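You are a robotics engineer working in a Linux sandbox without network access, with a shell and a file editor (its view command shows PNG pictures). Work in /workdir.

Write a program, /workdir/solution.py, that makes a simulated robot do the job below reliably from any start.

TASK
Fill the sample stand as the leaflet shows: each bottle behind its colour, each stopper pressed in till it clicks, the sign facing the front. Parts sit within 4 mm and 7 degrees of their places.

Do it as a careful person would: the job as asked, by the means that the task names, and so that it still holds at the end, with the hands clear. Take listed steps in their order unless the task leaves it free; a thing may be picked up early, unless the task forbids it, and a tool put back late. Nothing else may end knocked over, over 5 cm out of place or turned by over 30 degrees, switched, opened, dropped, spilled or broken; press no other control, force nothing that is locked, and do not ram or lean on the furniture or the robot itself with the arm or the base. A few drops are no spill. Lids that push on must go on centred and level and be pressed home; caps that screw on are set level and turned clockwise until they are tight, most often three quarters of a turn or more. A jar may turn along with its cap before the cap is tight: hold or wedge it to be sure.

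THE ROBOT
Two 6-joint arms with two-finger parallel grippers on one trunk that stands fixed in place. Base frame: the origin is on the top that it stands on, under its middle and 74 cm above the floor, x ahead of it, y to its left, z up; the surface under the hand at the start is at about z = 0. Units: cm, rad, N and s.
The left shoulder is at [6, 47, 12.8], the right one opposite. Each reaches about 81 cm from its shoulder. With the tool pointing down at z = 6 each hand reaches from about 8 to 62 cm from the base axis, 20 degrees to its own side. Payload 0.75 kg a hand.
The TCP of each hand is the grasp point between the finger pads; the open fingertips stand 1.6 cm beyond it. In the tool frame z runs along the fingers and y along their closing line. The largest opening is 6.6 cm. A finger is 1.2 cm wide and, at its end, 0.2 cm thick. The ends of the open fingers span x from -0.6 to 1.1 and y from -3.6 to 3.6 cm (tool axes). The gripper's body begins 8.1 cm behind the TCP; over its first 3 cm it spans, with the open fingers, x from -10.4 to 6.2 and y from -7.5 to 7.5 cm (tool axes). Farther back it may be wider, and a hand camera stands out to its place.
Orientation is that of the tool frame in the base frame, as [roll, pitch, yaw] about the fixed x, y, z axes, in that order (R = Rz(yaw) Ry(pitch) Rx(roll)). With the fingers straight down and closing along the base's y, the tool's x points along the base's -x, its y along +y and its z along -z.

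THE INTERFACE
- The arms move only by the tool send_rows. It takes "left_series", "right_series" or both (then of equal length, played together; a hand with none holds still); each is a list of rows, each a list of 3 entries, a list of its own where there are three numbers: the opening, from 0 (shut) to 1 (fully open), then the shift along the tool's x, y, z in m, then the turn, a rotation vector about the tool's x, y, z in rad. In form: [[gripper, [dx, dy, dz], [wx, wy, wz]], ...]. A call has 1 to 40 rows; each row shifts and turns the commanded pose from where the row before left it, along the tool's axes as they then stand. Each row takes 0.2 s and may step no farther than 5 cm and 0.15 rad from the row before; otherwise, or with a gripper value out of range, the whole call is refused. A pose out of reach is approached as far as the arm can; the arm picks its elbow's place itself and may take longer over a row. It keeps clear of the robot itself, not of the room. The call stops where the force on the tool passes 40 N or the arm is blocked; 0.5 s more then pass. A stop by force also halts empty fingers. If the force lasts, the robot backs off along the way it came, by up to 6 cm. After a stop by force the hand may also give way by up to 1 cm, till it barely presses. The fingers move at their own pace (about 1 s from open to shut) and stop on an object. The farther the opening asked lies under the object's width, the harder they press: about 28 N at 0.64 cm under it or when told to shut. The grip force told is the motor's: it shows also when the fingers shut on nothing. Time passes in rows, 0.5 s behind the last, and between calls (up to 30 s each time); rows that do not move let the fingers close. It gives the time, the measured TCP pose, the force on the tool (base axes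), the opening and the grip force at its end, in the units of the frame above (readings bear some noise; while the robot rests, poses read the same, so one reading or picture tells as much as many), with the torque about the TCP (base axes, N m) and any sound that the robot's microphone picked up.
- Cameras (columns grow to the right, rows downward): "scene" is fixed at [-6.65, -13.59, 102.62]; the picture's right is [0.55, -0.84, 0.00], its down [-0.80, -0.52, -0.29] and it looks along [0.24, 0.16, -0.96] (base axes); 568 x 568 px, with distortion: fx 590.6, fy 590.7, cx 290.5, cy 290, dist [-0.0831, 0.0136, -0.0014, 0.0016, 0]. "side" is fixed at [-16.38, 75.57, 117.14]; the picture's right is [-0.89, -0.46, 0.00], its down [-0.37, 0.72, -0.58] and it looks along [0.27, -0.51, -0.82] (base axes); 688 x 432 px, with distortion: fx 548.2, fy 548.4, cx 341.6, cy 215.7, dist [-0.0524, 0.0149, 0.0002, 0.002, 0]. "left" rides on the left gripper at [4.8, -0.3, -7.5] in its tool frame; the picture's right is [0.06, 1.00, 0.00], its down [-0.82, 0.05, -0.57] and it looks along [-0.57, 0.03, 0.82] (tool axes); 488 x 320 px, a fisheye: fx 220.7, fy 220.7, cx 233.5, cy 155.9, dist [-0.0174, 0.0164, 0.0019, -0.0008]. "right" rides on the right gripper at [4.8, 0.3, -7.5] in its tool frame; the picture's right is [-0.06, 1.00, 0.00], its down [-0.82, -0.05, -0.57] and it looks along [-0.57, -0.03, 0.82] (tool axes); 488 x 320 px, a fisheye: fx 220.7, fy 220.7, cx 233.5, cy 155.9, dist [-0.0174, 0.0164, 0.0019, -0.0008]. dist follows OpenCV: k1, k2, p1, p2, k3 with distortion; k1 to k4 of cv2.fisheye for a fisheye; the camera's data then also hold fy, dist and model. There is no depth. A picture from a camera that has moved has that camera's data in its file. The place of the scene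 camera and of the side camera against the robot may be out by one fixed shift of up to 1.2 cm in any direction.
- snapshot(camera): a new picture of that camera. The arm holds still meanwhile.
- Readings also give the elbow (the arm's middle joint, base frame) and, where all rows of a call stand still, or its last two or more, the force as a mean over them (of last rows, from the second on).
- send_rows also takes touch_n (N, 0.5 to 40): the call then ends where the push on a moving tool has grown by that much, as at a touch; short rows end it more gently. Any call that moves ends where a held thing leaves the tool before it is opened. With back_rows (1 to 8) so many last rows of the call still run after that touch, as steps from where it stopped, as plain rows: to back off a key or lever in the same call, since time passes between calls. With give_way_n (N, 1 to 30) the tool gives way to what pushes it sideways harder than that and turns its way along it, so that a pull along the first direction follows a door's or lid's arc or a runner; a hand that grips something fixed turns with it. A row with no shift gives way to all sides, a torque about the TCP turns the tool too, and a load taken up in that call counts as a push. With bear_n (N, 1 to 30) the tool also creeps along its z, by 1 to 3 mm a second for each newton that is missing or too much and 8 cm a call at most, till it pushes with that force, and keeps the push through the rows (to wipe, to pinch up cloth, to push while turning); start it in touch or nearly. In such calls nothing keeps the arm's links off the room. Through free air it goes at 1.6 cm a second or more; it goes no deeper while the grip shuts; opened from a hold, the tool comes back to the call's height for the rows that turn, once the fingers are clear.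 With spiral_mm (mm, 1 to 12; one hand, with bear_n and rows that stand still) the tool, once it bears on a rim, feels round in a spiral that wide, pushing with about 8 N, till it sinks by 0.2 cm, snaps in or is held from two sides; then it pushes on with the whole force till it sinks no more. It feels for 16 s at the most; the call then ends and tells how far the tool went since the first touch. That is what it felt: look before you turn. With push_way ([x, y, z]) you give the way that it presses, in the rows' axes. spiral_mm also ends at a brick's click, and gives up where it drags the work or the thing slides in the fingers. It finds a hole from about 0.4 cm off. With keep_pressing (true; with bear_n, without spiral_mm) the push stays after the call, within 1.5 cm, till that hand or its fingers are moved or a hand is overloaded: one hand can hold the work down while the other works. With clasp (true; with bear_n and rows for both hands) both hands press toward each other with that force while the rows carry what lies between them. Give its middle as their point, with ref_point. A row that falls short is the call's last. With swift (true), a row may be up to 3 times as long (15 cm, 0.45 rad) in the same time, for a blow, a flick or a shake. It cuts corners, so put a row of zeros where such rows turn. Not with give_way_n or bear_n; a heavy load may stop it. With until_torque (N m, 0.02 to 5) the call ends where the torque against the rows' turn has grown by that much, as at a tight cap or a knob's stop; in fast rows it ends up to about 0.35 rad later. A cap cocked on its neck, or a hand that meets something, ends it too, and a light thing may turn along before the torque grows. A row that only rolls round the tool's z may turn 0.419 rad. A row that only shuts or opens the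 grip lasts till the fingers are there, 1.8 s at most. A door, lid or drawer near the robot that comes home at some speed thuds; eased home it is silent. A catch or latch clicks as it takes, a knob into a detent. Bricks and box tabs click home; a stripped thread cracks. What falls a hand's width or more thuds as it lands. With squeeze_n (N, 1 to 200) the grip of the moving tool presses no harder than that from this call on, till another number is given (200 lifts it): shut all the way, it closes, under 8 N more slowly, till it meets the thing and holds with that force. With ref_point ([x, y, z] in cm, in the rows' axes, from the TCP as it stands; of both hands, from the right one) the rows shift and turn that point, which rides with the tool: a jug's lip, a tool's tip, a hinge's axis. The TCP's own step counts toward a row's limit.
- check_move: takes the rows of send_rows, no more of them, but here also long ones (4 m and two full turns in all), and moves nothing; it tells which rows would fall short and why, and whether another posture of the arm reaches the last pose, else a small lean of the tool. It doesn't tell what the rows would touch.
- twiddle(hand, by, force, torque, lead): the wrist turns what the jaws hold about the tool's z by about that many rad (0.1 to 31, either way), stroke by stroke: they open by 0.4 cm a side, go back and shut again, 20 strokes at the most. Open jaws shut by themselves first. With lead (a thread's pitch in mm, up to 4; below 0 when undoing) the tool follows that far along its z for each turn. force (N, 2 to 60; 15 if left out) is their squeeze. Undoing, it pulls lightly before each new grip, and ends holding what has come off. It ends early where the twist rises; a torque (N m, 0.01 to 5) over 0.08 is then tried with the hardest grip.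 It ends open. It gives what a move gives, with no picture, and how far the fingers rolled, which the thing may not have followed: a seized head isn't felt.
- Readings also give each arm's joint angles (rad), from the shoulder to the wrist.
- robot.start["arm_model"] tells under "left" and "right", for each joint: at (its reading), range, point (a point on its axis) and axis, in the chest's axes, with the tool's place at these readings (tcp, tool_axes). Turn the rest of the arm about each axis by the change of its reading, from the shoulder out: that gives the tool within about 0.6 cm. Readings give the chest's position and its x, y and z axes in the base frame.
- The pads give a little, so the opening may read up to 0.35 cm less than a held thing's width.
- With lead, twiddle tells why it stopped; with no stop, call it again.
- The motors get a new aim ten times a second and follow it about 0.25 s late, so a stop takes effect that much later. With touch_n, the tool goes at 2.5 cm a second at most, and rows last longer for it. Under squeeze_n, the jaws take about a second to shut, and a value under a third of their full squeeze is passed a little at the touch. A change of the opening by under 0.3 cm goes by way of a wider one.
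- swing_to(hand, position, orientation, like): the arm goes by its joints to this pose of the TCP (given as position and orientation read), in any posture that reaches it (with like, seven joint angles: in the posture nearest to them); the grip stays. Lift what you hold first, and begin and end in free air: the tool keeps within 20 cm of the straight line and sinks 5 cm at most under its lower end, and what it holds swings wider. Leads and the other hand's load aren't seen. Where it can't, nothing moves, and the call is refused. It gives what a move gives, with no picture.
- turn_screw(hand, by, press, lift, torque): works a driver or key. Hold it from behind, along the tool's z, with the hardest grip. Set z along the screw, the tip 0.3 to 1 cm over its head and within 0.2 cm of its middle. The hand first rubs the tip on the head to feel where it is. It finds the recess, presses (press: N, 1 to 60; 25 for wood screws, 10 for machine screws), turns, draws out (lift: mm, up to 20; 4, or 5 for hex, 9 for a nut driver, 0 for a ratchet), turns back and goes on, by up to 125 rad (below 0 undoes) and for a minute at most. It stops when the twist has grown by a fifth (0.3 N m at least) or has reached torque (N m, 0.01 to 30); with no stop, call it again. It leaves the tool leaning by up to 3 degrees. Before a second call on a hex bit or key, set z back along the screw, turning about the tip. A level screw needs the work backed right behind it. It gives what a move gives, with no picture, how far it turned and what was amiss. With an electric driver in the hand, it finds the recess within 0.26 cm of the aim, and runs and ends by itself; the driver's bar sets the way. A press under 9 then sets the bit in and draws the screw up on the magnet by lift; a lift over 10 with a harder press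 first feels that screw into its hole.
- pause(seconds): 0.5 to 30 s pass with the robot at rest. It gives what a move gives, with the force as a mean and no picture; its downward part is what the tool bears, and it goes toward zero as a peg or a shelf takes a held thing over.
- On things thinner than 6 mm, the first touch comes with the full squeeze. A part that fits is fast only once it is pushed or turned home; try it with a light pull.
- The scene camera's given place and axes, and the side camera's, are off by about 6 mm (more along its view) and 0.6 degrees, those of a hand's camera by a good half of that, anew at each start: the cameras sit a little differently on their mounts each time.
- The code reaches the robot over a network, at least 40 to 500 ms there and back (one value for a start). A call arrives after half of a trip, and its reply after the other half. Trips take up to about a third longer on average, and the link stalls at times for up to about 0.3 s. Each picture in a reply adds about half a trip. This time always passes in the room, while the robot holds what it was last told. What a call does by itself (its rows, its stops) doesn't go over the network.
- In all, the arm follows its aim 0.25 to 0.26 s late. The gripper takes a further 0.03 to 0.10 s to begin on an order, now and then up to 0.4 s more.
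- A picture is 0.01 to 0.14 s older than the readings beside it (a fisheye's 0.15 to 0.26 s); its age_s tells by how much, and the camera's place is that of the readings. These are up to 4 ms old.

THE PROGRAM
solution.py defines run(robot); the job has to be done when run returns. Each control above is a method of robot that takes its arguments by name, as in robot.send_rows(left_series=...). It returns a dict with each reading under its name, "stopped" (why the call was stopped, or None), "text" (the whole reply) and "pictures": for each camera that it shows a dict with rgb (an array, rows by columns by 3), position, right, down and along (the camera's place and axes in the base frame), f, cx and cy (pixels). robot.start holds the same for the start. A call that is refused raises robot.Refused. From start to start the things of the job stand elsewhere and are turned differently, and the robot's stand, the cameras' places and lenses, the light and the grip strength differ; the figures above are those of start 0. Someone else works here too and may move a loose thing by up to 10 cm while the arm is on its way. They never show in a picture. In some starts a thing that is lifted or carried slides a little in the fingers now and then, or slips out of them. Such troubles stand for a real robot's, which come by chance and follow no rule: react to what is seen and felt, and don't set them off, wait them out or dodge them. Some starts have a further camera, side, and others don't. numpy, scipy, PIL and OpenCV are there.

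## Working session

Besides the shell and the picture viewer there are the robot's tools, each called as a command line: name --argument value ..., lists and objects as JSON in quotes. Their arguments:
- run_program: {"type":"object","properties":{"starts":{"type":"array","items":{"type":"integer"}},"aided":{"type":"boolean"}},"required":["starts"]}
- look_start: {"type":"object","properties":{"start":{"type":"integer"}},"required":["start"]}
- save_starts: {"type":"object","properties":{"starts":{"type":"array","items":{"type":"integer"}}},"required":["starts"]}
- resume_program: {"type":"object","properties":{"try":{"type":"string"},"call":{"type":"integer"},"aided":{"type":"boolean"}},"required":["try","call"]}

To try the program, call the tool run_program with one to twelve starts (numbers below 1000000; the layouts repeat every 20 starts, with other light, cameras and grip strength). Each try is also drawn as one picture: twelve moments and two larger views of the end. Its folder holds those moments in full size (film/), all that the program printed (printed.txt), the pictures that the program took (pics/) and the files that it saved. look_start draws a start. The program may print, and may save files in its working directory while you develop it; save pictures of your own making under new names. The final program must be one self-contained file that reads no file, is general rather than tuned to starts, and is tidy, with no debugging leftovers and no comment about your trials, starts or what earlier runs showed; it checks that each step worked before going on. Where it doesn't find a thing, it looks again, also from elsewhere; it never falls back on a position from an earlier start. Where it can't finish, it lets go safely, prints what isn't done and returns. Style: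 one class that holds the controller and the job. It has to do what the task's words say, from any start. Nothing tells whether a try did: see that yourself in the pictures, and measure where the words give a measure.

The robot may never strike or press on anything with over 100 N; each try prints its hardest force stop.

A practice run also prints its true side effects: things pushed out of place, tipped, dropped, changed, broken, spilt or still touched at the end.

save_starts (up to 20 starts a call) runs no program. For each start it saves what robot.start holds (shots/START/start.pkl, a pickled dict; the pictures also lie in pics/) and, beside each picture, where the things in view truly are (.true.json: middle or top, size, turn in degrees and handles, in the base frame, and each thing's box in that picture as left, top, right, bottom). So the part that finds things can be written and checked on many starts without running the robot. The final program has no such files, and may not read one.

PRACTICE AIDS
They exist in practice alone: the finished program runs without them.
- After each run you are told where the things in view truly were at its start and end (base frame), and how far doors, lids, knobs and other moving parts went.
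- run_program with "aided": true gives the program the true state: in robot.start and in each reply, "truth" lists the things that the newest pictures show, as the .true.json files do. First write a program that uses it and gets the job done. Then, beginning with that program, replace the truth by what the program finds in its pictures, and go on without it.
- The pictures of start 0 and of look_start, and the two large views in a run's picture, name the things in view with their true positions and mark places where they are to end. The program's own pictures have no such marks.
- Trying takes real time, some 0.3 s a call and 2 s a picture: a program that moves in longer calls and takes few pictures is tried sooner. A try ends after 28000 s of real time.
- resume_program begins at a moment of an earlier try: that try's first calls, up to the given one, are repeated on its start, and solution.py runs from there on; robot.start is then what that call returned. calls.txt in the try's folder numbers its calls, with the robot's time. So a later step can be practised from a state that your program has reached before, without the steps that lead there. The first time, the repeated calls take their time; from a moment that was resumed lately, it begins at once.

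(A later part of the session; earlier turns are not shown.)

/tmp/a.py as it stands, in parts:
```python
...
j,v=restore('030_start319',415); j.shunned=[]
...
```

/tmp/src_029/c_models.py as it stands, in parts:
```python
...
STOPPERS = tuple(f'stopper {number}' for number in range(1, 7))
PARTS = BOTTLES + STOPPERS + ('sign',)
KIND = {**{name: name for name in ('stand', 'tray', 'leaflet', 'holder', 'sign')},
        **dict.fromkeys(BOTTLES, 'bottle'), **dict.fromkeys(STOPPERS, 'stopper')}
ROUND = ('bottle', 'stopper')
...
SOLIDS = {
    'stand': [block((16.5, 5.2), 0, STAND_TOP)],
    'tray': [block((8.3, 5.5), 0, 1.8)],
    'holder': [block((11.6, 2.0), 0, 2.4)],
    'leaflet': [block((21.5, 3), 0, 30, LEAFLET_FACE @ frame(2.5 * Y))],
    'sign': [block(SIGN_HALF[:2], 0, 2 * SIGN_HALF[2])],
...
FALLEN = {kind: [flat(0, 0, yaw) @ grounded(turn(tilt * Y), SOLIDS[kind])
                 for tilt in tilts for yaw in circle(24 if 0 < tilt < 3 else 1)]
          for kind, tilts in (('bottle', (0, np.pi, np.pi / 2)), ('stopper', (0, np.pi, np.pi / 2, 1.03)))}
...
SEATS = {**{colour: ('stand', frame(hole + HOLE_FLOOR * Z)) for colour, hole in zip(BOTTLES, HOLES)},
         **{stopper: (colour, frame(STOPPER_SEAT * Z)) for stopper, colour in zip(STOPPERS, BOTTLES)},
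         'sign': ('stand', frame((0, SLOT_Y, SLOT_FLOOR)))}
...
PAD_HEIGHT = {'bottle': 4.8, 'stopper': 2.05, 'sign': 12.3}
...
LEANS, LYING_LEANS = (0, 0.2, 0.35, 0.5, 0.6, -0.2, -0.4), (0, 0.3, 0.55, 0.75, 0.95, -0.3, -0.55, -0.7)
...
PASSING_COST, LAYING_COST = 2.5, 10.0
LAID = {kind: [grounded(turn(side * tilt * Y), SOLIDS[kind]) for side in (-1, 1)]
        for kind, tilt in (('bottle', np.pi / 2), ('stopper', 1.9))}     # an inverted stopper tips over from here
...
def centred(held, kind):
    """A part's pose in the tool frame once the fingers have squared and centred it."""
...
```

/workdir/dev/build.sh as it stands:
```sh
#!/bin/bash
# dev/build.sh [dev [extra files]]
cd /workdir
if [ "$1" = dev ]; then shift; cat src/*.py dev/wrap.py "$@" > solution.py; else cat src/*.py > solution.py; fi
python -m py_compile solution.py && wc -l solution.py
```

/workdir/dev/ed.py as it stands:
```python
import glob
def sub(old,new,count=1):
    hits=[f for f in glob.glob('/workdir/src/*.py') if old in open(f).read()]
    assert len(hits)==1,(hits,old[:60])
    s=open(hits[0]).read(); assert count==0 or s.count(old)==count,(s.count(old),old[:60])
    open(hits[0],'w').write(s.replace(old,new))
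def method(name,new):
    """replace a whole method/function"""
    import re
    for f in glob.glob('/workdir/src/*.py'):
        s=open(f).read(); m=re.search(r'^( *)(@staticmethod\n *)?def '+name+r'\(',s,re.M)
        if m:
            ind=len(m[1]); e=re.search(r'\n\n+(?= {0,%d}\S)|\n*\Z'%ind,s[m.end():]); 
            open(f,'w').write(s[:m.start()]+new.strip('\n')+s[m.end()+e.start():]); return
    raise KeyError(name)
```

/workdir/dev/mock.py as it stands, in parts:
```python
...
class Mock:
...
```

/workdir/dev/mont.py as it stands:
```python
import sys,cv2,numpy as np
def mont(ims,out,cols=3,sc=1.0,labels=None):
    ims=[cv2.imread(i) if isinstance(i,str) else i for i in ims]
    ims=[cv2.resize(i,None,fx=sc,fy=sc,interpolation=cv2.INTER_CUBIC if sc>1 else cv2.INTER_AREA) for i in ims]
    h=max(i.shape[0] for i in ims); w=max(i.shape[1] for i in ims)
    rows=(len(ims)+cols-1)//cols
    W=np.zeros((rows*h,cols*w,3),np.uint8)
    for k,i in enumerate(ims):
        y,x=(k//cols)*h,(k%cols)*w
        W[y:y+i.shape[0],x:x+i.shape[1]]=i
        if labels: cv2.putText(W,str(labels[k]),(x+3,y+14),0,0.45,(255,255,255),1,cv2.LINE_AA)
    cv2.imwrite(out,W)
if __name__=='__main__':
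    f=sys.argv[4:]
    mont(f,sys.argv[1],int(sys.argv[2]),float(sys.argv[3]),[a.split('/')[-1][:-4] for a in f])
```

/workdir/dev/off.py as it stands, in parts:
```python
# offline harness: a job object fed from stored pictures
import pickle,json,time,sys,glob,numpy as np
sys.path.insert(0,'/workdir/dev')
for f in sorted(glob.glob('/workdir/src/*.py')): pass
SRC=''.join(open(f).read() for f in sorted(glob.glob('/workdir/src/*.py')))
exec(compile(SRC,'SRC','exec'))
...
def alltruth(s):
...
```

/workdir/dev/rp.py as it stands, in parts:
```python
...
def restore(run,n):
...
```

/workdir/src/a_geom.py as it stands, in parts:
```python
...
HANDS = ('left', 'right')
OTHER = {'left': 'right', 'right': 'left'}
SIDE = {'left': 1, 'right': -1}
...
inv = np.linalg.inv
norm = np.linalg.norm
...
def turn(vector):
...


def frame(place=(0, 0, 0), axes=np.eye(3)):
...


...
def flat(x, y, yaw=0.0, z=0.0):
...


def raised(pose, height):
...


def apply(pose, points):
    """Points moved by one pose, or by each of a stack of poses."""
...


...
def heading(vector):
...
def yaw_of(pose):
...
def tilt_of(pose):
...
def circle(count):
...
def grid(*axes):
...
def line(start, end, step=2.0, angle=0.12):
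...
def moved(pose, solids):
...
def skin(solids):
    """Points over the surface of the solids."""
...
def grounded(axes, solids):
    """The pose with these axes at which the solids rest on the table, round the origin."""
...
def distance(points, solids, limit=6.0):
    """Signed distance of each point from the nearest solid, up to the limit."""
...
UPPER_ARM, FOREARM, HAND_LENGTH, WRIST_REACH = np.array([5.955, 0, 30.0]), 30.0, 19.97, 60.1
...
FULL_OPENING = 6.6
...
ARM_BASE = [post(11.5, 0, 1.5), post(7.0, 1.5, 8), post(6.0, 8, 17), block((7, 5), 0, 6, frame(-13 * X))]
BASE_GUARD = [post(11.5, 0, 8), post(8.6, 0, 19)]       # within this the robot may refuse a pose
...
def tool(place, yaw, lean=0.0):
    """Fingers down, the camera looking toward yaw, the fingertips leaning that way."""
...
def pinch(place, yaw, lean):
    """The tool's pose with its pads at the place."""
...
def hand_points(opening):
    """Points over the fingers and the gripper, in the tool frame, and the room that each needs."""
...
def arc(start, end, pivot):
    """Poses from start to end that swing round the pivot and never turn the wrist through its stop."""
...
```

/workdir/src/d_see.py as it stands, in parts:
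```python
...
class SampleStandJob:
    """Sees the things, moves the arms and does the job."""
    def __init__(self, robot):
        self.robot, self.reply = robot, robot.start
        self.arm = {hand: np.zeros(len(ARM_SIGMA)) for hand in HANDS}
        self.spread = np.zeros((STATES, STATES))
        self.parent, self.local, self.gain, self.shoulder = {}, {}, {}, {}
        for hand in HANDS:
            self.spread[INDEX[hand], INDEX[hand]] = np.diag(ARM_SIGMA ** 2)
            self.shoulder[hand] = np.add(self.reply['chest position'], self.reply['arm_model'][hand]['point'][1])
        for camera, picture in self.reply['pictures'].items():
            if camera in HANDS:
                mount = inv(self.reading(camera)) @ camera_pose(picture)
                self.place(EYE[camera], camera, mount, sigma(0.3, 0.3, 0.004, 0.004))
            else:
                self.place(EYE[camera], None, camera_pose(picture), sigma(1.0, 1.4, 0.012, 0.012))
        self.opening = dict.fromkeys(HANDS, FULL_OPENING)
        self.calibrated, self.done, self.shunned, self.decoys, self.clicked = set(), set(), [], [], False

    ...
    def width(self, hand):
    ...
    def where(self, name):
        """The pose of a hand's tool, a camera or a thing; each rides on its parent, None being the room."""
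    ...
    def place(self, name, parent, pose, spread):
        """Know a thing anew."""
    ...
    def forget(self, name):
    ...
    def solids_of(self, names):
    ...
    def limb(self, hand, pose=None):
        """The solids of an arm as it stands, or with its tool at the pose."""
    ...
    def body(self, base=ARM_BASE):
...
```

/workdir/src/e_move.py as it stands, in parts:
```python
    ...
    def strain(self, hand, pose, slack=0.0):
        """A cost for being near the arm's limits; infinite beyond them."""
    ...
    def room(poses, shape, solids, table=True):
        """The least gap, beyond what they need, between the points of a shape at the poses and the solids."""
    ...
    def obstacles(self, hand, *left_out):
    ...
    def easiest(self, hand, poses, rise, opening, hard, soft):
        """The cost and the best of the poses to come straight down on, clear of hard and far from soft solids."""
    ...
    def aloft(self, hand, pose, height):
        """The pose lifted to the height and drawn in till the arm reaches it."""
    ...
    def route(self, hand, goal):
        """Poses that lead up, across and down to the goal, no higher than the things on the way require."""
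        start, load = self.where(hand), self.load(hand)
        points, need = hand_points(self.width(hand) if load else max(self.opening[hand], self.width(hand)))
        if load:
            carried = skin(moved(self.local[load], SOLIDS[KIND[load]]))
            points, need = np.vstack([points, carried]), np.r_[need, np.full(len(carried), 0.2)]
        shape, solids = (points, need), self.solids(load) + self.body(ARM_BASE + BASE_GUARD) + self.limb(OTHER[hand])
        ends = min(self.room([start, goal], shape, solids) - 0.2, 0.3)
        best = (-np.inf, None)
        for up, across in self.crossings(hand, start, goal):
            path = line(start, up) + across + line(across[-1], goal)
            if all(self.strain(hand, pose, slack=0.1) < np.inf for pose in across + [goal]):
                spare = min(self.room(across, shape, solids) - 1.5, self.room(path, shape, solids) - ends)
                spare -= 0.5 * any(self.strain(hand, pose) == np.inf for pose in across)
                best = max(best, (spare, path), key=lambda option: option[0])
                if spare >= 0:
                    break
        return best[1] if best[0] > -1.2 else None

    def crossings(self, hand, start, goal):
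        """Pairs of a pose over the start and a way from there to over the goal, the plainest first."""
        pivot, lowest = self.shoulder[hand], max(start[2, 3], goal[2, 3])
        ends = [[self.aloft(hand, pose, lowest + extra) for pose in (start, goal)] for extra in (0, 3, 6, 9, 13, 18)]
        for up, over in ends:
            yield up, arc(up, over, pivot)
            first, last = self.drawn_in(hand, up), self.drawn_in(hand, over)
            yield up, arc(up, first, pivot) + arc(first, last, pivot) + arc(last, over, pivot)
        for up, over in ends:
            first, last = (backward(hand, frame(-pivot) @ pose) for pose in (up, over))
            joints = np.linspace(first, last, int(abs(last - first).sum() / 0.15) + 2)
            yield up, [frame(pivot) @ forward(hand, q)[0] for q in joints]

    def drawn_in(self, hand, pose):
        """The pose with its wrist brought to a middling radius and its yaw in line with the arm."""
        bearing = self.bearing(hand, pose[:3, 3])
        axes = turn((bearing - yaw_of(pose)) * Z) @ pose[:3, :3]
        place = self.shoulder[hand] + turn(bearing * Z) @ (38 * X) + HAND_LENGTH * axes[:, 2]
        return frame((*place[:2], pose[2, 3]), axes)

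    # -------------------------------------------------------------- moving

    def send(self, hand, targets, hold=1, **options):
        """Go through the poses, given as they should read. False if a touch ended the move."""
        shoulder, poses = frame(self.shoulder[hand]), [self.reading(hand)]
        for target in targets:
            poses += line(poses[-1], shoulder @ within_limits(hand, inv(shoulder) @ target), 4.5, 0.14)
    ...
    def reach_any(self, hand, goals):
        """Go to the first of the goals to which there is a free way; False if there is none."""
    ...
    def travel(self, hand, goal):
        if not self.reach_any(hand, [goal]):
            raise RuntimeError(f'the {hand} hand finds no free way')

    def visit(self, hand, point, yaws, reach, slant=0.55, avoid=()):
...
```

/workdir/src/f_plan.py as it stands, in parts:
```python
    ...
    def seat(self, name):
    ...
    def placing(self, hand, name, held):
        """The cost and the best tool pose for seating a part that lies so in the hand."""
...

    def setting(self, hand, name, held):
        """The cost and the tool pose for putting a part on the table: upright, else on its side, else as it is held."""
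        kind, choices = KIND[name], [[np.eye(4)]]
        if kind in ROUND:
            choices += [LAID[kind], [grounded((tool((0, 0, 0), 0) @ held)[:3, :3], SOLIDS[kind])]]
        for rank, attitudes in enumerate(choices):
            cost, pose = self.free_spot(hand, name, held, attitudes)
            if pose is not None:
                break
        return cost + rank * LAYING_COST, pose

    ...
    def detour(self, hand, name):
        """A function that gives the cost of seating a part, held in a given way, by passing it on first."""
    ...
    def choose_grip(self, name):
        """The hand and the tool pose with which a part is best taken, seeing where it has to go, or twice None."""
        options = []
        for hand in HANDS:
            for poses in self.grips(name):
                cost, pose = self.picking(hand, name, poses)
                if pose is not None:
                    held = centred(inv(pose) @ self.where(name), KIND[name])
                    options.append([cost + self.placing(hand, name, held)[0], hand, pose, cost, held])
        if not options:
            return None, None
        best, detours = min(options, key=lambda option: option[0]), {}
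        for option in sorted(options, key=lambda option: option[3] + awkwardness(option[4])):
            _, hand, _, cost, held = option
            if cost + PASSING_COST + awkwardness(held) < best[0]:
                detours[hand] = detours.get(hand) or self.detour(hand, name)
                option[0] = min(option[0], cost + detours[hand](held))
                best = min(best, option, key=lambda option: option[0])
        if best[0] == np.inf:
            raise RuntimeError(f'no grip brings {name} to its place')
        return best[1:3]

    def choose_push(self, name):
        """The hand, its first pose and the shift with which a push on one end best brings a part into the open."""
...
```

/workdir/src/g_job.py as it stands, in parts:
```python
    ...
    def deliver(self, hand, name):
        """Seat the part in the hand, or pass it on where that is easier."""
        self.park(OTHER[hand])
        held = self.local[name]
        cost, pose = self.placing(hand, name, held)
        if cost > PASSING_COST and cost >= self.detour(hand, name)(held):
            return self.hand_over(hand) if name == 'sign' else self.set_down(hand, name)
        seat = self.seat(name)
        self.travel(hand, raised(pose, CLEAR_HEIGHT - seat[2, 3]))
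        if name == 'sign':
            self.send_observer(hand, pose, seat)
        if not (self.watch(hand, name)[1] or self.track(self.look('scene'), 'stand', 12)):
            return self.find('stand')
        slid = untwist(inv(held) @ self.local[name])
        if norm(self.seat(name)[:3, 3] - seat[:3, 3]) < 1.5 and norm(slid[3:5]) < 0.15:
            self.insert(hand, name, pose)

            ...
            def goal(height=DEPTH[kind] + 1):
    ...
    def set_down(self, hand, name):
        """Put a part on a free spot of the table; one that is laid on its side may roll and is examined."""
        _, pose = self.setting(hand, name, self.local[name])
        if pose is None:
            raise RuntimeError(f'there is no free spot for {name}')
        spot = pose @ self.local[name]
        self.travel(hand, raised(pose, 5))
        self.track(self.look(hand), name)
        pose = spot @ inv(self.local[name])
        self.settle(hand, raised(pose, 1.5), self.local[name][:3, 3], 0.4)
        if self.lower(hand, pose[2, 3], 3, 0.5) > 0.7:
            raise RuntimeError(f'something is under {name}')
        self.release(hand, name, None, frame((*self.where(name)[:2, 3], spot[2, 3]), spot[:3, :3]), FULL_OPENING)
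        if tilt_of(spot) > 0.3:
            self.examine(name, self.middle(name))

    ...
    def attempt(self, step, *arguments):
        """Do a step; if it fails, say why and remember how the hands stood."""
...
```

```bash
cd /workdir; dev/build.sh; cat >> /tmp/a.py <<'E'
hand='left'; goal=raised(pose,5)
start, load = j.where(hand), j.load(hand)
points, need = hand_points(j.width(hand))
carried = skin(moved(j.local[load], SOLIDS[KIND[load]]))
points, need = np.vstack([points, carried]), np.r_[need, np.full(len(carried), 0.2)]
shape, solids = (points, need), j.solids(load) + j.body(ARM_BASE + BASE_GUARD) + j.limb(OTHER[hand])
print('start',j.room([start],shape,solids),'goal',j.room([goal],shape,solids), j.strain(hand,goal))
for up, across in j.crossings(hand, start, goal):
    path = line(start, up) + across + line(across[-1], goal)
    print(round(up[2,3]), [round(j.room(p,shape,solids),2) for p in (line(start,up),across,line(across[-1],goal))], max(j.strain(hand,p,0.1) for p in across))
E
python /tmp/a.py
```

```text
1876 solution.py
[ 0.13  0.68  1.36  0.52  1.92 -2.41]
0.5849569567804827 [12.25  3.61  5.35] 1.1780972450961726 [1.28 0.21 2.07 0.8  0.53 1.82]
10.0 42 [1.32 0.56 0.94 2.22 0.28 0.65]
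10.0 63 [ 1.14  0.57  0.96 -0.18 -0.12 -0.16]
13.0 42 [1.32 0.6  0.9  2.22 0.22 0.7 ]
13.0 63 [ 1.14  0.61  0.92  1.67 -0.1   0.73]
16.0 42 [1.32 0.63 0.85 2.23 0.15 0.74]
16.0 63 [ 1.14  0.65  0.87  1.83 -0.01  0.74]
19.0 42 [1.32 0.66 0.79 2.22 0.09 0.67]
19.0 63 [1.14 0.67 0.81 1.91 0.08 0.67]
23.0 42 [ 1.32  0.67  0.68  2.19 -0.    0.6 ]
23.0 63 [1.14 0.69 0.71 1.97 0.01 0.6 ]
28.0 42 [ 1.32  0.66  0.5   2.12 -0.13  0.52]
28.0 63 [ 1.14  0.68  0.53  1.99 -0.15  0.52]
10.0 57 [1.32 0.55 0.92 2.28 0.18 0.57]
13.0 56 [1.32 0.59 0.88 2.34 0.12 0.62]
16.0 57 [1.32 0.62 0.83 2.32 0.05 0.68]
19.0 57 [ 1.32  0.64  0.77  2.29 -0.02  0.67]
23.0 57 [ 1.32  0.66  0.66  2.23 -0.11  0.6 ]
28.0 58 [ 1.32  0.65  0.47  2.12 -0.23  0.52]
False
start 0.9605634922966366 goal 1.8783225039983644 0.2844520058071807
10 [np.float64(0.96), np.float64(-3.8), np.float64(1.88)] 0.3460868638425588
10 [np.float64(0.96), np.float64(-3.8), np.float64(1.88)] inf
13 [np.float64(0.96), np.float64(-3.8), np.float64(1.88)] 0.5190750090954159
13 [np.float64(0.96), np.float64(-3.56), np.float64(1.88)] inf
16 [np.float64(0.96), np.float64(-3.8), np.float64(1.88)] 0.9195770298695729
16 [np.float64(0.96), np.float64(-3.52), np.float64(1.88)] 2.647850317235504
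19 [np.float64(0.96), np.float64(-3.78), np.float64(1.88)] 1.587205353573198
19 [np.float64(0.96), np.float64(-3.44), np.float64(1.88)] 1.573801008514949
23 [np.float64(0.96), np.float64(-3.62), np.float64(1.88)] 2.98426226646228
23 [np.float64(0.96), np.float64(-3.31), np.float64(1.88)] 2.7892860592277837
28 [np.float64(0.96), np.float64(-1.61), np.float64(1.88)] inf
28 [np.float64(0.96), np.float64(-3.18), np.float64(1.88)] inf
10 [np.float64(0.96), np.float64(-3.8), np.float64(1.88)] 0.7436902432003809
13 [np.float64(0.96), np.float64(-3.72), np.float64(1.88)] 1.2585797133879955
16 [np.float64(0.96), np.float64(-2.77), np.float64(1.88)] 2.035070137490481
19 [np.float64(0.96), np.float64(-1.8), np.float64(1.88)] 3.1142281967024057
23 [np.float64(0.96), np.float64(-0.35), np.float64(1.88)] inf
28 [np.float64(0.96), np.float64(1.7), np.float64(1.88)] inf
```

```bash
cd /workdir; cat >> /tmp/a.py <<'E'
print(start[:3,3], yaw_of(start), tilt_of(-start), yaw_of(goal), tilt_of(-goal))
for n in j.local:
    if n in KIND: print(n, j.where(n)[:3,3].round(1), round(yaw_of(j.where(n)),2))
for up, across in list(j.crossings(hand, start, goal))[2:4]:
    for p in across[::2]:
        print(p[:3,3].round(1), round(yaw_of(p),2), round(tilt_of(-p),2), {n: round(j.room([p],shape,j.solids_of([n]),False),1) for n in j.local if n in KIND and n!=load and j.room([p],shape,j.solids_of([n]),False)<1.5})
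E
python /tmp/a.py | tail -75
```

```text
16 [np.float64(0.96), np.float64(-2.77), np.float64(1.88)] 2.035070137490481
19 [np.float64(0.96), np.float64(-1.8), np.float64(1.88)] 3.1142281967024057
23 [np.float64(0.96), np.float64(-0.35), np.float64(1.88)] inf
28 [np.float64(0.96), np.float64(1.7), np.float64(1.88)] inf
[42.48 32.81  7.69] -2.565933723699803 0.9763026811075904 1.1780972450961726 0.6316899418156582
stand [25.  -2.9 -0. ] -1.73
tray [ 23.4 -31.5   0. ] 1.61
leaflet [48.6  5.6  0. ] -1.64
sign [ 37.1 -31.7   0.4] -1.58
brown [ 23.1 -10.5   1.4] -1.73
red [26.5 10.   1.4] -1.21
yellow [25.6  5.   1.4] -1.47
holder [ 37.1 -31.7  -0. ] -1.58
stopper 1 [ 26.4 -36.9   0.7] 1.61
stopper 2 [ 20.8 -37.1   0.7] 1.61
stopper 3 [ 26.2 -31.4   0.7] 1.61
stopper 4 [ 20.6 -31.6   0.7] 1.61
stopper 5 [ 25.9 -25.9   0.7] 1.61
stopper 6 [ 20.3 -26.1   0.7] 1.61
orange [24.8 -0.2  1.4] -2.78
green [24.  -5.3  1.4] 1.41
black [38.  29.9  7.2] -2.57
[43.1 30.6 12.8] -2.48 0.94 {'leaflet': np.float64(-0.7)}
[44.5 26.6 11.9] -2.3 0.86 {'leaflet': np.float64(-3.1)}
[45.8 23.4 11. ] -2.12 0.78 {'leaflet': np.float64(-3.4)}
[47.  20.9 10.2] -1.94 0.71 {'leaflet': np.float64(-3.7)}
[47.8 19.2  9.5] -1.76 0.63 {'leaflet': np.float64(-3.8)}
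[48.3 18.1  8.9] -1.58 0.56 {'leaflet': np.float64(-3.7)}
[48.2 17.6  8.3] -1.4 0.48 {'leaflet': np.float64(-3.8)}
[47.5 17.5  7.9] -1.22 0.4 {'leaflet': np.float64(-3.8)}
[46.1 17.6  7.6] -1.05 0.33 {'leaflet': np.float64(-3.7)}
[44.1 17.8  7.4] -0.87 0.25 {'leaflet': np.float64(-3.8)}
[41.6 18.   7.3] -0.69 0.17 {'leaflet': np.float64(-3.7)}
[38.6 18.   7.4] -0.51 0.1 {'leaflet': np.float64(-2.5)}
[35.2 17.7  7.5] -0.33 0.02 {'leaflet': np.float64(-0.5)}
[31.6 17.1  7.8] -0.16 0.06 {}
[27.9 16.1  8.1] 0.02 0.13 {'stand': np.float64(1.2), 'red': np.float64(1.2)}
[24.3 14.7  8.6] 0.2 0.21 {'stand': np.float64(-0.6), 'red': np.float64(0.3)}
[21.  12.9  9.3] 0.38 0.29 {'stand': np.float64(-0.3), 'red': np.float64(1.3)}
[18.1 10.9 10. ] 0.56 0.36 {}
[15.7  8.8 10.8] 0.73 0.44 {}
[13.8  6.6 11.8] 0.91 0.52 {}
[12.6  4.5 12.8] 1.09 0.59 {}
[42.9 30.4 13.4] -2.44 0.98 {'leaflet': np.float64(-0.3)}
[44.3 26.2 13.4] -2.18 0.98 {'leaflet': np.float64(-2.2)}
[46.3 22.9 13.4] -1.92 0.98 {'leaflet': np.float64(-3.4)}
[48.7 20.8 13.4] -1.66 0.98 {'leaflet': np.float64(-3.4)}
[51.2 19.9 13.4] -1.4 0.98 {'leaflet': np.float64(-3.4)}
[53.5 20.2 13.4] -1.15 0.98 {'leaflet': np.float64(-3.5)}
[55.3 21.6 13.4] -0.89 0.98 {'leaflet': np.float64(-3.4)}
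[56.5 23.9 13.4] -0.63 0.98 {'leaflet': np.float64(-3.4)}
[56.7 27.  13.4] -0.37 0.98 {'leaflet': np.float64(-3.5)}
[53.5 23.5 11.7] -0.45 0.85 {'leaflet': np.float64(-3.3)}
[49.7 20.5 10.3] -0.54 0.72 {'leaflet': np.float64(-3.3)}
[45.7 18.1  9.1] -0.62 0.59 {'leaflet': np.float64(-3.2)}
[41.4 16.3  8.2] -0.71 0.46 {'leaflet': np.float64(-3.2)}
[37.1 15.1  7.6] -0.79 0.33 {'leaflet': np.float64(-0.2)}
[32.7 14.5  7.3] -0.87 0.2 {'stand': np.float64(0.2)}
[28.4 14.5  7.4] -0.96 0.08 {'stand': np.float64(-1.6), 'red': np.float64(0.0)}
[24.3 14.9  7.7] -1.04 0.05 {'stand': np.float64(-1.6), 'red': np.float64(-0.2)}
[20.5 15.8  8.4] -1.13 0.18 {'stand': np.float64(-0.3)}
[17.  17.1  9.5] -1.21 0.31 {}
[13.8 18.5 10.8] -1.3 0.44 {}
[11.  20.2 12.4] -1.38 0.57 {}
[ 8.6 21.  13.4] -1.3 0.63 {}
[ 6.5 20.3 13.4] -1.06 0.63 {}
[ 4.7 19.1 13.4] -0.81 0.63 {}
[ 3.4 17.3 13.4] -0.56 0.63 {}
[ 2.7 15.1 13.4] -0.31 0.63 {}
[ 2.6 12.7 13.4] -0.06 0.63 {}
[ 3.3 10.3 13.4] 0.19 0.63 {}
[ 4.7  8.  13.4] 0.43 0.63 {}
[ 6.7  6.  13.4] 0.68 0.63 {}
[ 9.3  4.5 13.4] 0.93 0.63 {}
[12.3  3.6 13.4] 1.18 0.63 {}
```

```bash
cd /workdir; cat > /tmp/e.py <<'E'
exec(open('/workdir/dev/ed.py').read())
sub('''        for up, across in self.crossings(hand, start, goal):
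            path = line(start, up) + across + line(across[-1], goal)
''','''        for stops in self.crossings(hand, start, goal):
            across = [pose for a, b in zip(stops, stops[1:]) for pose in arc(a, b, self.shoulder[hand])]
            path = line(start, stops[0]) + across + line(stops[-1], goal)
''')
method('crossings','''
    def crossings(self, hand, start, goal):
        """Lists of stops from over the start to over the goal: straight, drawn in, or turning beside the things."""
        lowest = max(start[2, 3], goal[2, 3])
        ends = [[self.aloft(hand, pose, lowest + extra) for pose in (start, goal)] for extra in (0, 3, 6, 9, 13, 18)]
        for up, over in ends:
            yield up, over
            yield up, self.drawn_in(hand, up), self.drawn_in(hand, over), over
        for bearing in (0, 0.5 * SIDE[hand]):
            for up, over in ends:
                yield up, self.swung(hand, up, bearing), self.swung(hand, over, bearing), over
''')
sub('''        return frame((*place[:2], pose[2, 3]), axes)
''','''        return frame((*place[:2], pose[2, 3]), axes)

    def swung(self, hand, pose, bearing):
        """The pose with its wrist brought in and swung round the shoulder to the bearing."""
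        wrist = apply(pose, -HAND_LENGTH * Z) - self.shoulder[hand]
        change = flat(0, 0, bearing) @ frame((32 - norm(wrist[:2])) * X) @ flat(0, 0, -heading(wrist))
        return frame(self.shoulder[hand]) @ change @ frame(-self.shoulder[hand]) @ pose
''')
sub('''        if not self.reach_any(hand, [goal]):
            raise''','''        if not self.reach_any(hand, [goal]):
            self.shunned.append(goal)
            raise''')
method('setting','''
    def setting(self, hand, name, held):
        """The cost and the tool pose for putting a part on the table: upright, else on its side, else as it is held."""
        kind = KIND[name]
        cost, pose = self.free_spot(hand, name, held, [np.eye(4)])
        if pose is None and kind in ROUND:
            cost, pose = self.free_spot(hand, name, held, LAID[kind], lambda place: self.rightable(name, place))
            cost += LAYING_COST
        return cost, pose
''')
method('free_spot','''
    def free_spot(self, hand, name, held, attitudes, suits=lambda place: True):
        """The cost and the tool pose for putting a part down in one of the attitudes, if possible between the arms."""
        attitudes = [pose for pose in attitudes if self.room([pose @ inv(held)], hand_points(FULL_OPENING), []) > 0]
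        solids, part = self.obstacles(hand, name), (skin(SOLIDS[KIND[name]]), 1.5)
        spots = grid(np.arange(12, 50, 3), np.arange(-51, 52, 3), [2])
        gaps = distance(spots, solids, 9)
        reaches = np.max([norm(spots - self.shoulder[side], axis=1) for side in HANDS], 0)
        order = [k for k in np.argsort(reaches - 2 * gaps) if gaps[k] > 4]
        best = (np.inf, None)
        for count, k in enumerate(order[:6] + order[6::3] if attitudes else []):
            places = [flat(*spots[k, :2], spin) @ attitude for spin in circle(16) for attitude in attitudes]
            poses = [place @ inv(held) for place in places if self.strain(hand, place @ inv(held)) < np.inf
                     and self.room([place], part, solids, False) > 0 and suits(place)]
            best = min(best, self.easiest(hand, poses, 8, FULL_OPENING, solids, solids), key=lambda option: option[0])
            if best[0] < (1.5 if count < 5 else np.inf):
                break
        return best

    def rightable(self, name, place):
        """Whether a hand could take up a part that lies at the place with a grip that lets it stand it upright."""
        kind = KIND[name]
        grip = pinch(apply(place, PAD_HEIGHT[kind] * Z), heading(-place[:3, 2]), max(LYING_LEANS))
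        way = [grip, raised(grip, 8)]
        return (any(sum(self.strain(hand, pose) for pose in way) < 3 for hand in HANDS) and
                self.room(way, hand_points(FULL_OPENING), self.solids(name) + self.body(BASE_GUARD), False) > 2)
''')
sub('''        if best[0] == np.inf:
            raise RuntimeError(f'no grip brings {name} to its place')
        return best[1:3]
''','''        return best[1:3] if best[0] < np.inf else (None, None)
''')
sub('''        _, pose = self.setting(hand, name, self.local[name])
        if pose is None:
            raise''','''        held = self.local[name]
        _, pose = self.setting(hand, name, held)
        if pose is None and name != 'sign':
            _, pose = self.free_spot(hand, name, held, [grounded((tool(Z, 0) @ held)[:3, :3], SOLIDS[KIND[name]])])
        if pose is None:
            raise''')
sub('''        spot = pose @ self.local[name]
''','''        spot = pose @ held
''')
sub('''"""The cost and the tool pose for putting a part on the table: upright, else on its side, else as it is held."""''','''"""The cost and the tool pose for putting a part on the table: upright, else on its side."""''')
sub('''        for hand in HANDS:
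            if self.load(hand):
                self.attempt(self.set_down, hand, self.load(hand))
''','''        for hand in 3 * HANDS:
            if self.load(hand) and not self.attempt(self.set_down, hand, self.load(hand)):
                self.attempt(self.recover)
''')
E
python /tmp/e.py; dev/build.sh; python - <<'E'
src=open('/tmp/a.py').read().split('for up,ac in')[0]
exec(src)
import time; t=time.time()
p=j.route('left',raised(pose,5)); print(p is not None, len(p), time.time()-t)
E
grep -n "FORCED\|TROUBLE\|SET_DOWN\|FETCH yellow\|GRASP" runs/030_start312*/out.txt | head -40;  grep -n "FORCED\|TROUBLE\|SET_DOWN\|FETCH black" runs/030_start318*/out.txt | head -40
```

```text
1891 solution.py
[ 0.13  0.68  1.36  0.52  1.92 -2.41]
0.5849569567804827 [12.25  3.61  5.35] 1.1780972450961726 [1.28 0.21 2.07 0.8  0.53 1.82]
True 87 1.5953824520111084
48:[26] GRASP left red [52.98 47.77 5.84 -0.0 0.2] t=85.1
67:[48] FETCH yellow t=129.8
119:[96] GRASP left yellow [18.99 38.32 5.8 -0.52 0.0] t=138.9
125:[103] FORCED DROP yellow at [26.58 25.34 19.99]
126:[103] TROUBLE yellow has slipped out of the fingers
128:[106] FETCH yellow t=169.2
141:[114] FETCH yellow t=191.4
146:[116] GRASP left yellow [23.87 35.44 2.68 -1.94 0.0] t=201.5
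151:[122] SET_DOWN left yellow t=217.0
160:[138] FETCH yellow t=262.6
165:[142] FETCH yellow t=277.5
167:[145] GRASP left yellow [15.72 -1.05 2.68 -0.37 0.0] t=298.9
172:[152] SET_DOWN left yellow t=318.1
181:[169] FETCH yellow t=361.1
186:[173] GRASP right yellow [15.26 -1.85 2.69 -0.42 0.0] t=375.8
191:[179] SET_DOWN right yellow t=393.9
200:[194] FETCH yellow t=422.0
202:[196] GRASP right yellow [15.85 -2.86 2.7 -0.01 0.0] t=432.1
207:[203] SET_DOWN right yellow t=451.4
216:[218] FETCH yellow t=478.6
218:[220] GRASP right yellow [15.65 -3.01 2.71 0.01 0.0] t=488.2
223:[227] SET_DOWN right yellow t=507.0
232:[242] FETCH yellow t=534.4
234:[244] GRASP right yellow [15.72 -2.87 2.7 0.0 0.0] t=544.1
239:[251] SET_DOWN right yellow t=563.2
248:[266] FETCH yellow t=590.5
250:[268] GRASP right yellow [15.81 -2.76 2.69 -0.01 0.0] t=600.3
255:[275] SET_DOWN right yellow t=619.2
264:[290] FETCH yellow t=647.0
266:[292] GRASP right yellow [15.71 -2.99 2.69 0.0 0.0] t=656.6
271:[299] SET_DOWN right yellow t=675.4
280:[314] FETCH yellow t=702.7
282:[316] GRASP right yellow [15.65 -2.89 2.7 0.01 0.0] t=712.3
287:[323] SET_DOWN right yellow t=731.1
296:[338] FETCH yellow t=758.6
298:[340] GRASP right yellow [15.77 -2.92 2.7 -0.01 0.0] t=768.5
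302:[348] SET_DOWN right yellow t=789.9
313:[366] GRASP left orange [44.43 28.91 5.84 -0.52 0.2] t=832.3
336:[392] GRASP left green [30.11 40.92 5.83 -0.26 0.2] t=887.6
358:[414] GRASP left brown [22.47 29.66 5.83 -0.79 0.2] t=932.1
185:[155] FORCED DROP green at [24.86 21.08 20.13]
186:[155] TROUBLE green has slipped out of the fingers
250:[221] FETCH black t=464.9
258:[230] FORCED DROP black at [26.27 20.3 19.95]
259:[230] TROUBLE black has slipped out of the fingers
261:[233] FETCH black t=498.4
271:[239] TROUBLE black is no longer where it was
273:[241] FETCH black t=515.8
292:[277] FETCH black t=622.9
299:[286] SET_DOWN left black t=656.5
308:[300] FETCH black t=687.4
317:[315] SET_DOWN right black t=738.5
326:[331] FETCH black t=783.2
335:[346] SET_DOWN right black t=831.1
344:[362] FETCH black t=876.7
353:[374] SET_DOWN right black t=925.8
362:[390] FETCH black t=972.2
371:[401] SET_DOWN right black t=1017.1
380:[417] FETCH black t=1063.0
389:[428] SET_DOWN right black t=1109.7
398:[444] FETCH black t=1155.8
407:[455] SET_DOWN right black t=1199.0
416:[471] FETCH black t=1244.1
423:[481] SET_DOWN right black t=1284.7
432:[497] FETCH black t=1330.9
441:[508] SET_DOWN right black t=1375.0
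450:[524] FETCH black t=1421.7
459:[538] SET_DOWN right black t=1472.3
468:[554] FETCH black t=1518.3
477:[569] SET_DOWN right black t=1568.8
486:[585] FETCH black t=1615.1
495:[597] SET_DOWN right black t=1660.5
504:[613] FETCH black t=1706.9
511:[625] SET_DOWN right black t=1753.5
520:[641] FETCH black t=1799.2
529:[653] SET_DOWN right black t=1845.8
538:[669] FETCH black t=1892.1
545:[678] SET_DOWN right black t=1930.7
554:[694] FETCH black t=1976.5
563:[707] SET_DOWN right black t=2023.2
```

```bash
cd /workdir; cat > dev/chain.py <<'E'
exec(open('/workdir/dev/rp.py').read().split("if __name__")[0])
import time
def chain(j,name,verbose=True):
    out=[]
    for step in range(6):
        t=time.time(); hand,pose=j.choose_grip(name)
        if hand is None: out.append('PUSH'); return out
        held=centred(inv(pose)@j.where(name),KIND[name]); j.place(name,hand,held,np.zeros((6,6)))
        cost,p=j.placing(hand,name,held)
        if cost>PASSING_COST and cost>=j.detour(hand,name)(held):
            c,p=j.setting(hand,name,held)
            if p is None: out.append('NOSPOT'); return out
            spot=p@held
            if KIND[name]=='stopper' and tilt_of(spot)>0.5: spot=flat(*apply(spot,1.3*Z)[:2],heading(spot[:3,2]))@grounded(turn(1.03*Y),SOLIDS['stopper'])
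            j.place(name,None,spot,np.zeros((6,6))); out.append(f'{hand[0]}:set({spot[0,3]:.0f},{spot[1,3]:.0f},tilt {tilt_of(spot):.1f},c{c:.1f},{time.time()-t:.0f}s)')
        else: out.append(f'{hand[0]}:seat c{cost:.1f} {time.time()-t:.0f}s'); return out
    return out+['LOOP']
if __name__=='__main__' and len(sys.argv)>1:
    for a in sys.argv[1:]:
        run,n,name=a.split(':'); log,states=load(run); n=max(k for k in states if k<=int(n))
        j,v=restore(run,n); j.shunned=[]; j.permitted=lambda *a:True
        print(a,j.where(name)[:3,3].round(1),round(tilt_of(j.where(name)),1),chain(j,name))
E
python dev/chain.py 030_start312:114:yellow 030_start312:142:yellow 030_start312:220:yellow 030_start318:278:black 030_start318:300:black 030_start318:500:black
```

```text
Traceback (most recent call last):
  File "/workdir/dev/chain.py", line 22, in <module>
    print(a,j.where(name)[:3,3].round(1),round(tilt_of(j.where(name)),1),chain(j,name))
            ~~~~~~~^^^^^^
  File "SRC", line 866, in where
KeyError: 'yellow'
```

```bash
cd /workdir; sed -i 's/n=max(k for k in states if k<=int(n))/n=min(k for k in states if k>=int(n) and states[k]["parent"].get(name,1) is None)/' dev/chain.py; python dev/chain.py 030_start312:114:yellow 030_start312:142:yellow 030_start312:220:yellow 030_start318:278:black 030_start318:300:black 030_start318:500:black
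```

```text
030_start312:114:yellow [23.2 33.8  1.7] 1.6 ['l:set(17,13,tilt 1.6,c10.1,5s)', 'l:seat c1.3 1s']
030_start312:142:yellow [17.4 -1.7  1.7] 1.6 ['l:set(23,16,tilt 1.6,c10.0,3s)', 'l:seat c1.3 1s']
030_start312:220:yellow [17.4 -3.   1.7] 1.6 ['r:set(22,-5,tilt 1.6,c11.8,3s)', 'r:seat c2.0 1s']
030_start318:278:black [28.8 25.6  5.5] 1.6 ['l:set(42,14,tilt 1.6,c10.5,10s)', 'r:set(12,0,tilt 0.0,c1.3,2s)', 'l:seat c0.1 1s']
030_start318:300:black [17.4  7.6  1.7] 1.6 ['r:set(16,-8,tilt 1.6,c10.1,4s)', 'r:set(12,0,tilt 0.0,c0.9,5s)', 'l:seat c0.1 2s']
030_start318:500:black [16.8  8.6  1.7] 1.6 ['r:set(16,-11,tilt 1.6,c10.1,4s)', 'r:set(12,-0,tilt 0.0,c0.9,3s)', 'l:seat c0.1 1s']
```

```bash
cd /workdir; cat > dev/chain2.py <<'E'
import sys; ARG=sys.argv[:]; sys.argv=sys.argv[:1]
exec(open('/workdir/dev/mock.py').read().split("for L in map(int")[0])
exec('def chain'+open('/workdir/dev/chain.py').read().split('def chain')[1].split('if __name__')[0])
seed=int(ARG[1]); rng=np.random.default_rng(seed)
for it in range(int(ARG[2])):
    L=int(rng.integers(20)); w=Mock(L); j=SampleStandJob(w); j.permitted=lambda *a:True; Zc=np.zeros((6,6))
    for n,p in w.T.items(): j.place(n,None,p,Zc)
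    j.place('holder','sign',frame(-0.45*Z),Zc)
    k=int(rng.integers(12)); name=PARTS[k]
    for n in PARTS[:k]: j.place(n,*SEATS[n],Zc)
    u=rng.random(); c=u*j.where(name)[:2,3]+(1-u)*j.seat(name)[:2,3]
    j.forget(name); A=FALLEN[KIND[name]]
    while True:
        a=A[1 if name in STOPPERS and rng.random()<0.3 else rng.integers(2,len(A))]; p=flat(*(c+rng.normal(0,7,2)))@a
        if distance(apply(p,skin(SOLIDS[KIND[name]])),j.solids()+j.body()).min()>0.1: break
    j.place(name,None,p,Zc); gap=distance(apply(p,skin(SOLIDS[KIND[name]])),j.solids()+j.body(),20).min()
    r=chain(j,name)
    if r[-1]=='PUSH':
        try: r.append(j.choose_push(name)[0])
        except RuntimeError: r.append('NOPUSH')
    print(L,name,p[:2,3].round(),round(tilt_of(p),1),f'gap {gap:.1f}',r,flush=True)
E
(python dev/chain2.py 1 45 > /tmp/c1.txt 2>&1 &  python dev/chain2.py 2 45 > /tmp/c2.txt 2>&1; wait); cat /tmp/c1.txt /tmp/c2.txt | cut -c1-210
```

```text
9 stopper 1 [ 37. -38.] 1.6 gap -0.0 ['PUSH', 'NOPUSH']
16 yellow [32. 33.] 1.6 gap -0.0 ['l:set(22,-2,tilt 1.6,c11.9,3s)', 'r:seat c2.4 2s']
15 stopper 6 [23.  0.] 3.1 gap -0.0 ['r:set(13,-11,tilt 1.0,c10.0,8s)', 'r:seat c0.6 1s']
2 red [16. 18.] 1.6 gap -0.0 ['l:set(13,-7,tilt 1.6,c12.3,9s)', 'r:seat c1.4 1s']
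14 stopper 3 [ 41. -15.] 1.6 gap -0.0 ['PUSH', 'right']
12 stopper 3 [ 33. -16.] 1.0 gap -0.0 ['r:seat c2.8 1s']
11 stopper 1 [41. -8.] 1.6 gap -0.0 ['r:set(13,-15,tilt 1.0,c10.4,2s)', 'r:seat c1.8 0s']
2 stopper 4 [ 32. -16.] 1.0 gap -0.0 ['r:seat c2.1 0s']
17 stopper 2 [31. 17.] 1.0 gap -0.0 ['l:seat c6.3 1s']
17 red [39. 47.] 1.6 gap -0.0 ['l:set(16,-2,tilt 1.6,c11.1,5s)', 'l:seat c1.2 1s']
13 stopper 4 [ 32. -27.] 3.1 gap -0.0 ['r:set(20,23,tilt 1.0,c18.4,3s)', 'l:seat c0.3 1s']
7 stopper 2 [15. 18.] 1.0 gap -0.0 ['l:seat c0.3 1s']
3 yellow [45. 12.] 1.6 gap -0.0 ['l:seat c3.7 1s']
9 stopper 3 [ 51. -29.] 1.0 gap -0.0 ['PUSH', 'NOPUSH']
0 orange [13. 24.] 1.6 gap -0.0 ['l:set(25,37,tilt 1.6,c10.2,4s)', 'l:seat c1.2 1s']
2 stopper 3 [ 33. -20.] 1.0 gap -0.0 ['PUSH', 'right']
19 stopper 2 [12. -3.] 3.1 gap -0.0 ['r:set(13,-27,tilt 1.0,c10.2,4s)', 'r:seat c0.3 0s']
15 green [30. 28.] 1.6 gap -0.0 ['l:seat c3.4 1s']
8 stopper 6 [ 3. -9.] 1.6 gap -0.0 ['r:seat c3.9 1s']
7 brown [43. 43.] 1.6 gap -0.0 ['l:set(16,8,tilt 1.6,c10.0,5s)', 'l:seat c1.9 2s']
12 yellow [26. 16.] 1.6 gap -0.0 ['l:seat c10.6 7s']
10 red [48. 53.] 1.6 gap -0.0 ['l:seat c1.1 1s']
10 stopper 5 [38. 10.] 3.1 gap -0.0 ['r:set(25,1,tilt 1.0,c11.3,4s)', 'l:seat c0.8 1s']
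12 stopper 2 [ 26. -40.] 3.1 gap -0.0 ['r:set(16,-18,tilt 1.0,c10.1,6s)', 'r:seat c0.4 1s']
12 stopper 1 [ 33. -16.] 1.6 gap -0.0 ['PUSH', 'right']
19 stopper 2 [ 11. -30.] 3.1 gap -0.0 ['r:set(13,-27,tilt 1.0,c10.2,4s)', 'r:seat c0.3 0s']
16 yellow [19. 44.] 1.6 gap -0.0 ['PUSH', 'left']
5 stopper 1 [ 25. -12.] 3.1 gap -0.0 ['r:set(16,-8,tilt 1.0,c10.0,5s)', 'r:seat c0.4 1s']
13 orange [9. 1.] 1.6 gap -0.0 ['r:set(16,-8,tilt 1.6,c11.1,2s)', 'r:seat c2.6 2s']
15 stopper 4 [50.  1.] 1.6 gap -0.0 ['PUSH', 'NOPUSH']
18 black [18. 32.] 1.6 gap -0.0 ['l:seat c2.7 2s']
12 stopper 2 [ 23. -17.] 1.6 gap -0.0 ['r:seat c5.7 1s']
12 stopper 6 [48.  5.] 3.1 gap -0.0 ['r:set(16,-18,tilt 1.0,c10.1,8s)', 'r:set(12,-3,tilt 0.0,c0.5,3s)', 'l:seat c1.0 2s']
15 black [17. 31.] 1.6 gap -0.0 ['l:set(22,-2,tilt 1.6,c10.4,7s)', 'r:seat c3.4 2s']
19 stopper 1 [ 14. -10.] 3.1 gap -0.0 ['r:set(13,-27,tilt 1.0,c10.2,6s)', 'r:seat c0.7 0s']
11 red [46. -2.] 1.6 gap -0.0 ['l:set(19,5,tilt 1.6,c10.1,1s)', 'l:seat c1.4 1s']
9 stopper 3 [39.  0.] 1.0 gap -0.0 ['l:seat c3.1 1s']
4 stopper 6 [ 34. -18.] 1.0 gap -0.0 ['PUSH', 'right']
15 stopper 6 [29.  5.] 3.1 gap -0.0 ['r:set(19,-5,tilt 1.0,c10.0,5s)', 'r:seat c0.6 1s']
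8 green [ 3. 13.] 1.6 gap -0.0 ['l:seat c3.0 1s']
18 stopper 6 [ 16. -13.] 3.1 gap -0.0 ['r:set(13,-18,tilt 1.0,c10.1,7s)', 'r:set(12,-3,tilt 0.0,c0.6,4s)', 'l:seat c0.1 1s']
5 orange [22. 14.] 1.6 gap -0.0 ['l:seat c8.3 1s']
13 stopper 2 [36.  1.] 1.6 gap -0.0 ['PUSH', 'NOPUSH']
3 yellow [45. 24.] 1.6 gap -0.0 ['l:set(12,-12,tilt 0.0,c1.3,1s)', 'r:seat c0.9 0s']
4 yellow [28. 38.] 1.6 gap -0.0 ['l:set(11,-4,tilt 1.6,c10.4,2s)', 'l:seat c1.8 1s']
16 green [13. 16.] 1.6 gap -0.0 ['l:set(12,-0,tilt 0.0,c1.1,4s)', 'r:seat c0.6 1s']
16 stopper 4 [19. -3.] 1.0 gap -0.0 ['r:seat c1.7 1s']
2 black [47. 28.] 1.6 gap -0.0 ['l:set(16,10,tilt 1.6,c10.1,9s)', 'l:seat c6.1 4s']
9 brown [38. 15.] 1.6 gap -0.0 ['r:seat c2.0 1s']
1 stopper 4 [ 44. -13.] 1.0 gap -0.0 ['PUSH', 'NOPUSH']
19 stopper 4 [35. -8.] 3.1 gap -0.0 ['PUSH', 'NOPUSH']
1 red [39. 34.] 1.6 gap -0.0 ['PUSH', 'NOPUSH']
16 brown [24. -4.] 1.6 gap -0.0 ['r:set(22,-2,tilt 1.6,c10.4,7s)', 'r:seat c1.5 1s']
19 brown [34. -5.] 1.6 gap -0.0 ['PUSH', 'right']
1 black [11. 27.] 1.6 gap -0.0 ['l:set(15,6,tilt 0.0,c1.7,4s)', 'r:seat c0.1 1s']
18 green [25. 40.] 1.6 gap -0.0 ['l:set(17,13,tilt 1.6,c10.5,12s)', 'l:seat c1.5 2s']
2 green [19. 21.] 1.6 gap -0.0 ['l:seat c2.0 2s']
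7 stopper 5 [43. -4.] 1.0 gap -0.0 ['PUSH', 'NOPUSH']
5 red [22. 45.] 1.6 gap -0.0 ['l:seat c2.2 0s']
3 black [47. 26.] 1.6 gap -0.0 ['l:seat c2.3 1s']
2 stopper 2 [ 18. -21.] 1.6 gap -0.0 ['r:seat c1.3 1s']
14 black [49. 34.] 1.6 gap -0.0 ['l:set(13,-2,tilt 1.6,c10.1,1s)', 'l:seat c4.7 2s']
18 brown [33. 21.] 1.6 gap -0.0 ['l:seat c3.2 2s']
4 green [34. 10.] 1.6 gap -0.0 ['l:set(16,-5,tilt 1.6,c10.1,3s)', 'l:seat c1.6 1s']
16 stopper 3 [ 34. -23.] 3.1 gap -0.0 ['PUSH', 'NOPUSH']
14 black [13.  4.] 1.6 gap -0.0 ['r:seat c3.8 2s']
3 stopper 3 [ 43. -14.] 3.1 gap -0.0 ['PUSH', 'NOPUSH']
5 stopper 6 [ 24. -19.] 3.1 gap -0.0 ['r:set(16,-8,tilt 1.0,c10.0,5s)', 'r:seat c2.9 1s']
3 red [37. 28.] 1.6 gap -0.0 ['PUSH', 'left']
5 stopper 2 [ 18. -19.] 3.1 gap -0.0 ['r:set(16,-8,tilt 1.0,c10.0,5s)', 'r:seat c0.8 1s']
3 yellow [ 29. -17.] 1.6 gap -0.0 ['l:seat c3.7 2s']
16 yellow [18. -1.] 1.6 gap -0.0 ['l:set(22,-2,tilt 1.6,c11.9,13s)', 'r:seat c2.4 1s']
13 green [19.  1.] 1.6 gap -0.0 ['PUSH', 'left']
6 orange [38. 18.] 1.6 gap -0.0 ['PUSH', 'left']
3 stopper 6 [17. -4.] 1.0 gap -0.0 ['l:seat c3.3 1s']
8 green [ 1. 15.] 1.6 gap -0.0 ['l:seat c3.0 2s']
16 red [33. 28.] 1.6 gap -0.0 ['l:seat c5.2 1s']
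4 stopper 4 [28.  3.] 1.0 gap -0.0 ['l:seat c10.9 3s']
3 brown [26. 39.] 1.6 gap -0.0 ['l:seat c7.1 2s']
4 black [43. 33.] 1.6 gap -0.0 ['l:seat c2.3 1s']
14 stopper 3 [47. -3.] 1.0 gap -0.0 ['PUSH', 'NOPUSH']
18 stopper 1 [ 36. -17.] 1.0 gap -0.0 ['PUSH', 'NOPUSH']
13 stopper 2 [ 22. -26.] 1.0 gap -0.0 ['PUSH', 'right']
2 brown [33. 17.] 1.6 gap -0.0 ['l:seat c4.8 3s']
13 black [11.  3.] 1.6 gap -0.0 ['l:set(15,9,tilt 0.0,c3.9,4s)', 'r:seat c0.3 0s']
11 yellow [31. 21.] 1.6 gap -0.0 ['l:set(12,12,tilt 0.0,c1.5,2s)', 'l:seat c0.3 0s']
17 black [23. 20.] 1.6 gap -0.0 ['l:seat c7.6 2s']
17 stopper 3 [ 28. -16.] 1.0 gap -0.0 ['r:seat c4.5 1s']
9 stopper 6 [ 28. -25.] 3.1 gap -0.0 ['r:set(13,11,tilt 1.0,c10.5,3s)', 'l:seat c0.3 1s']
9 stopper 5 [ 17. -21.] 1.6 gap -0.0 ['r:seat c3.9 1s']
```

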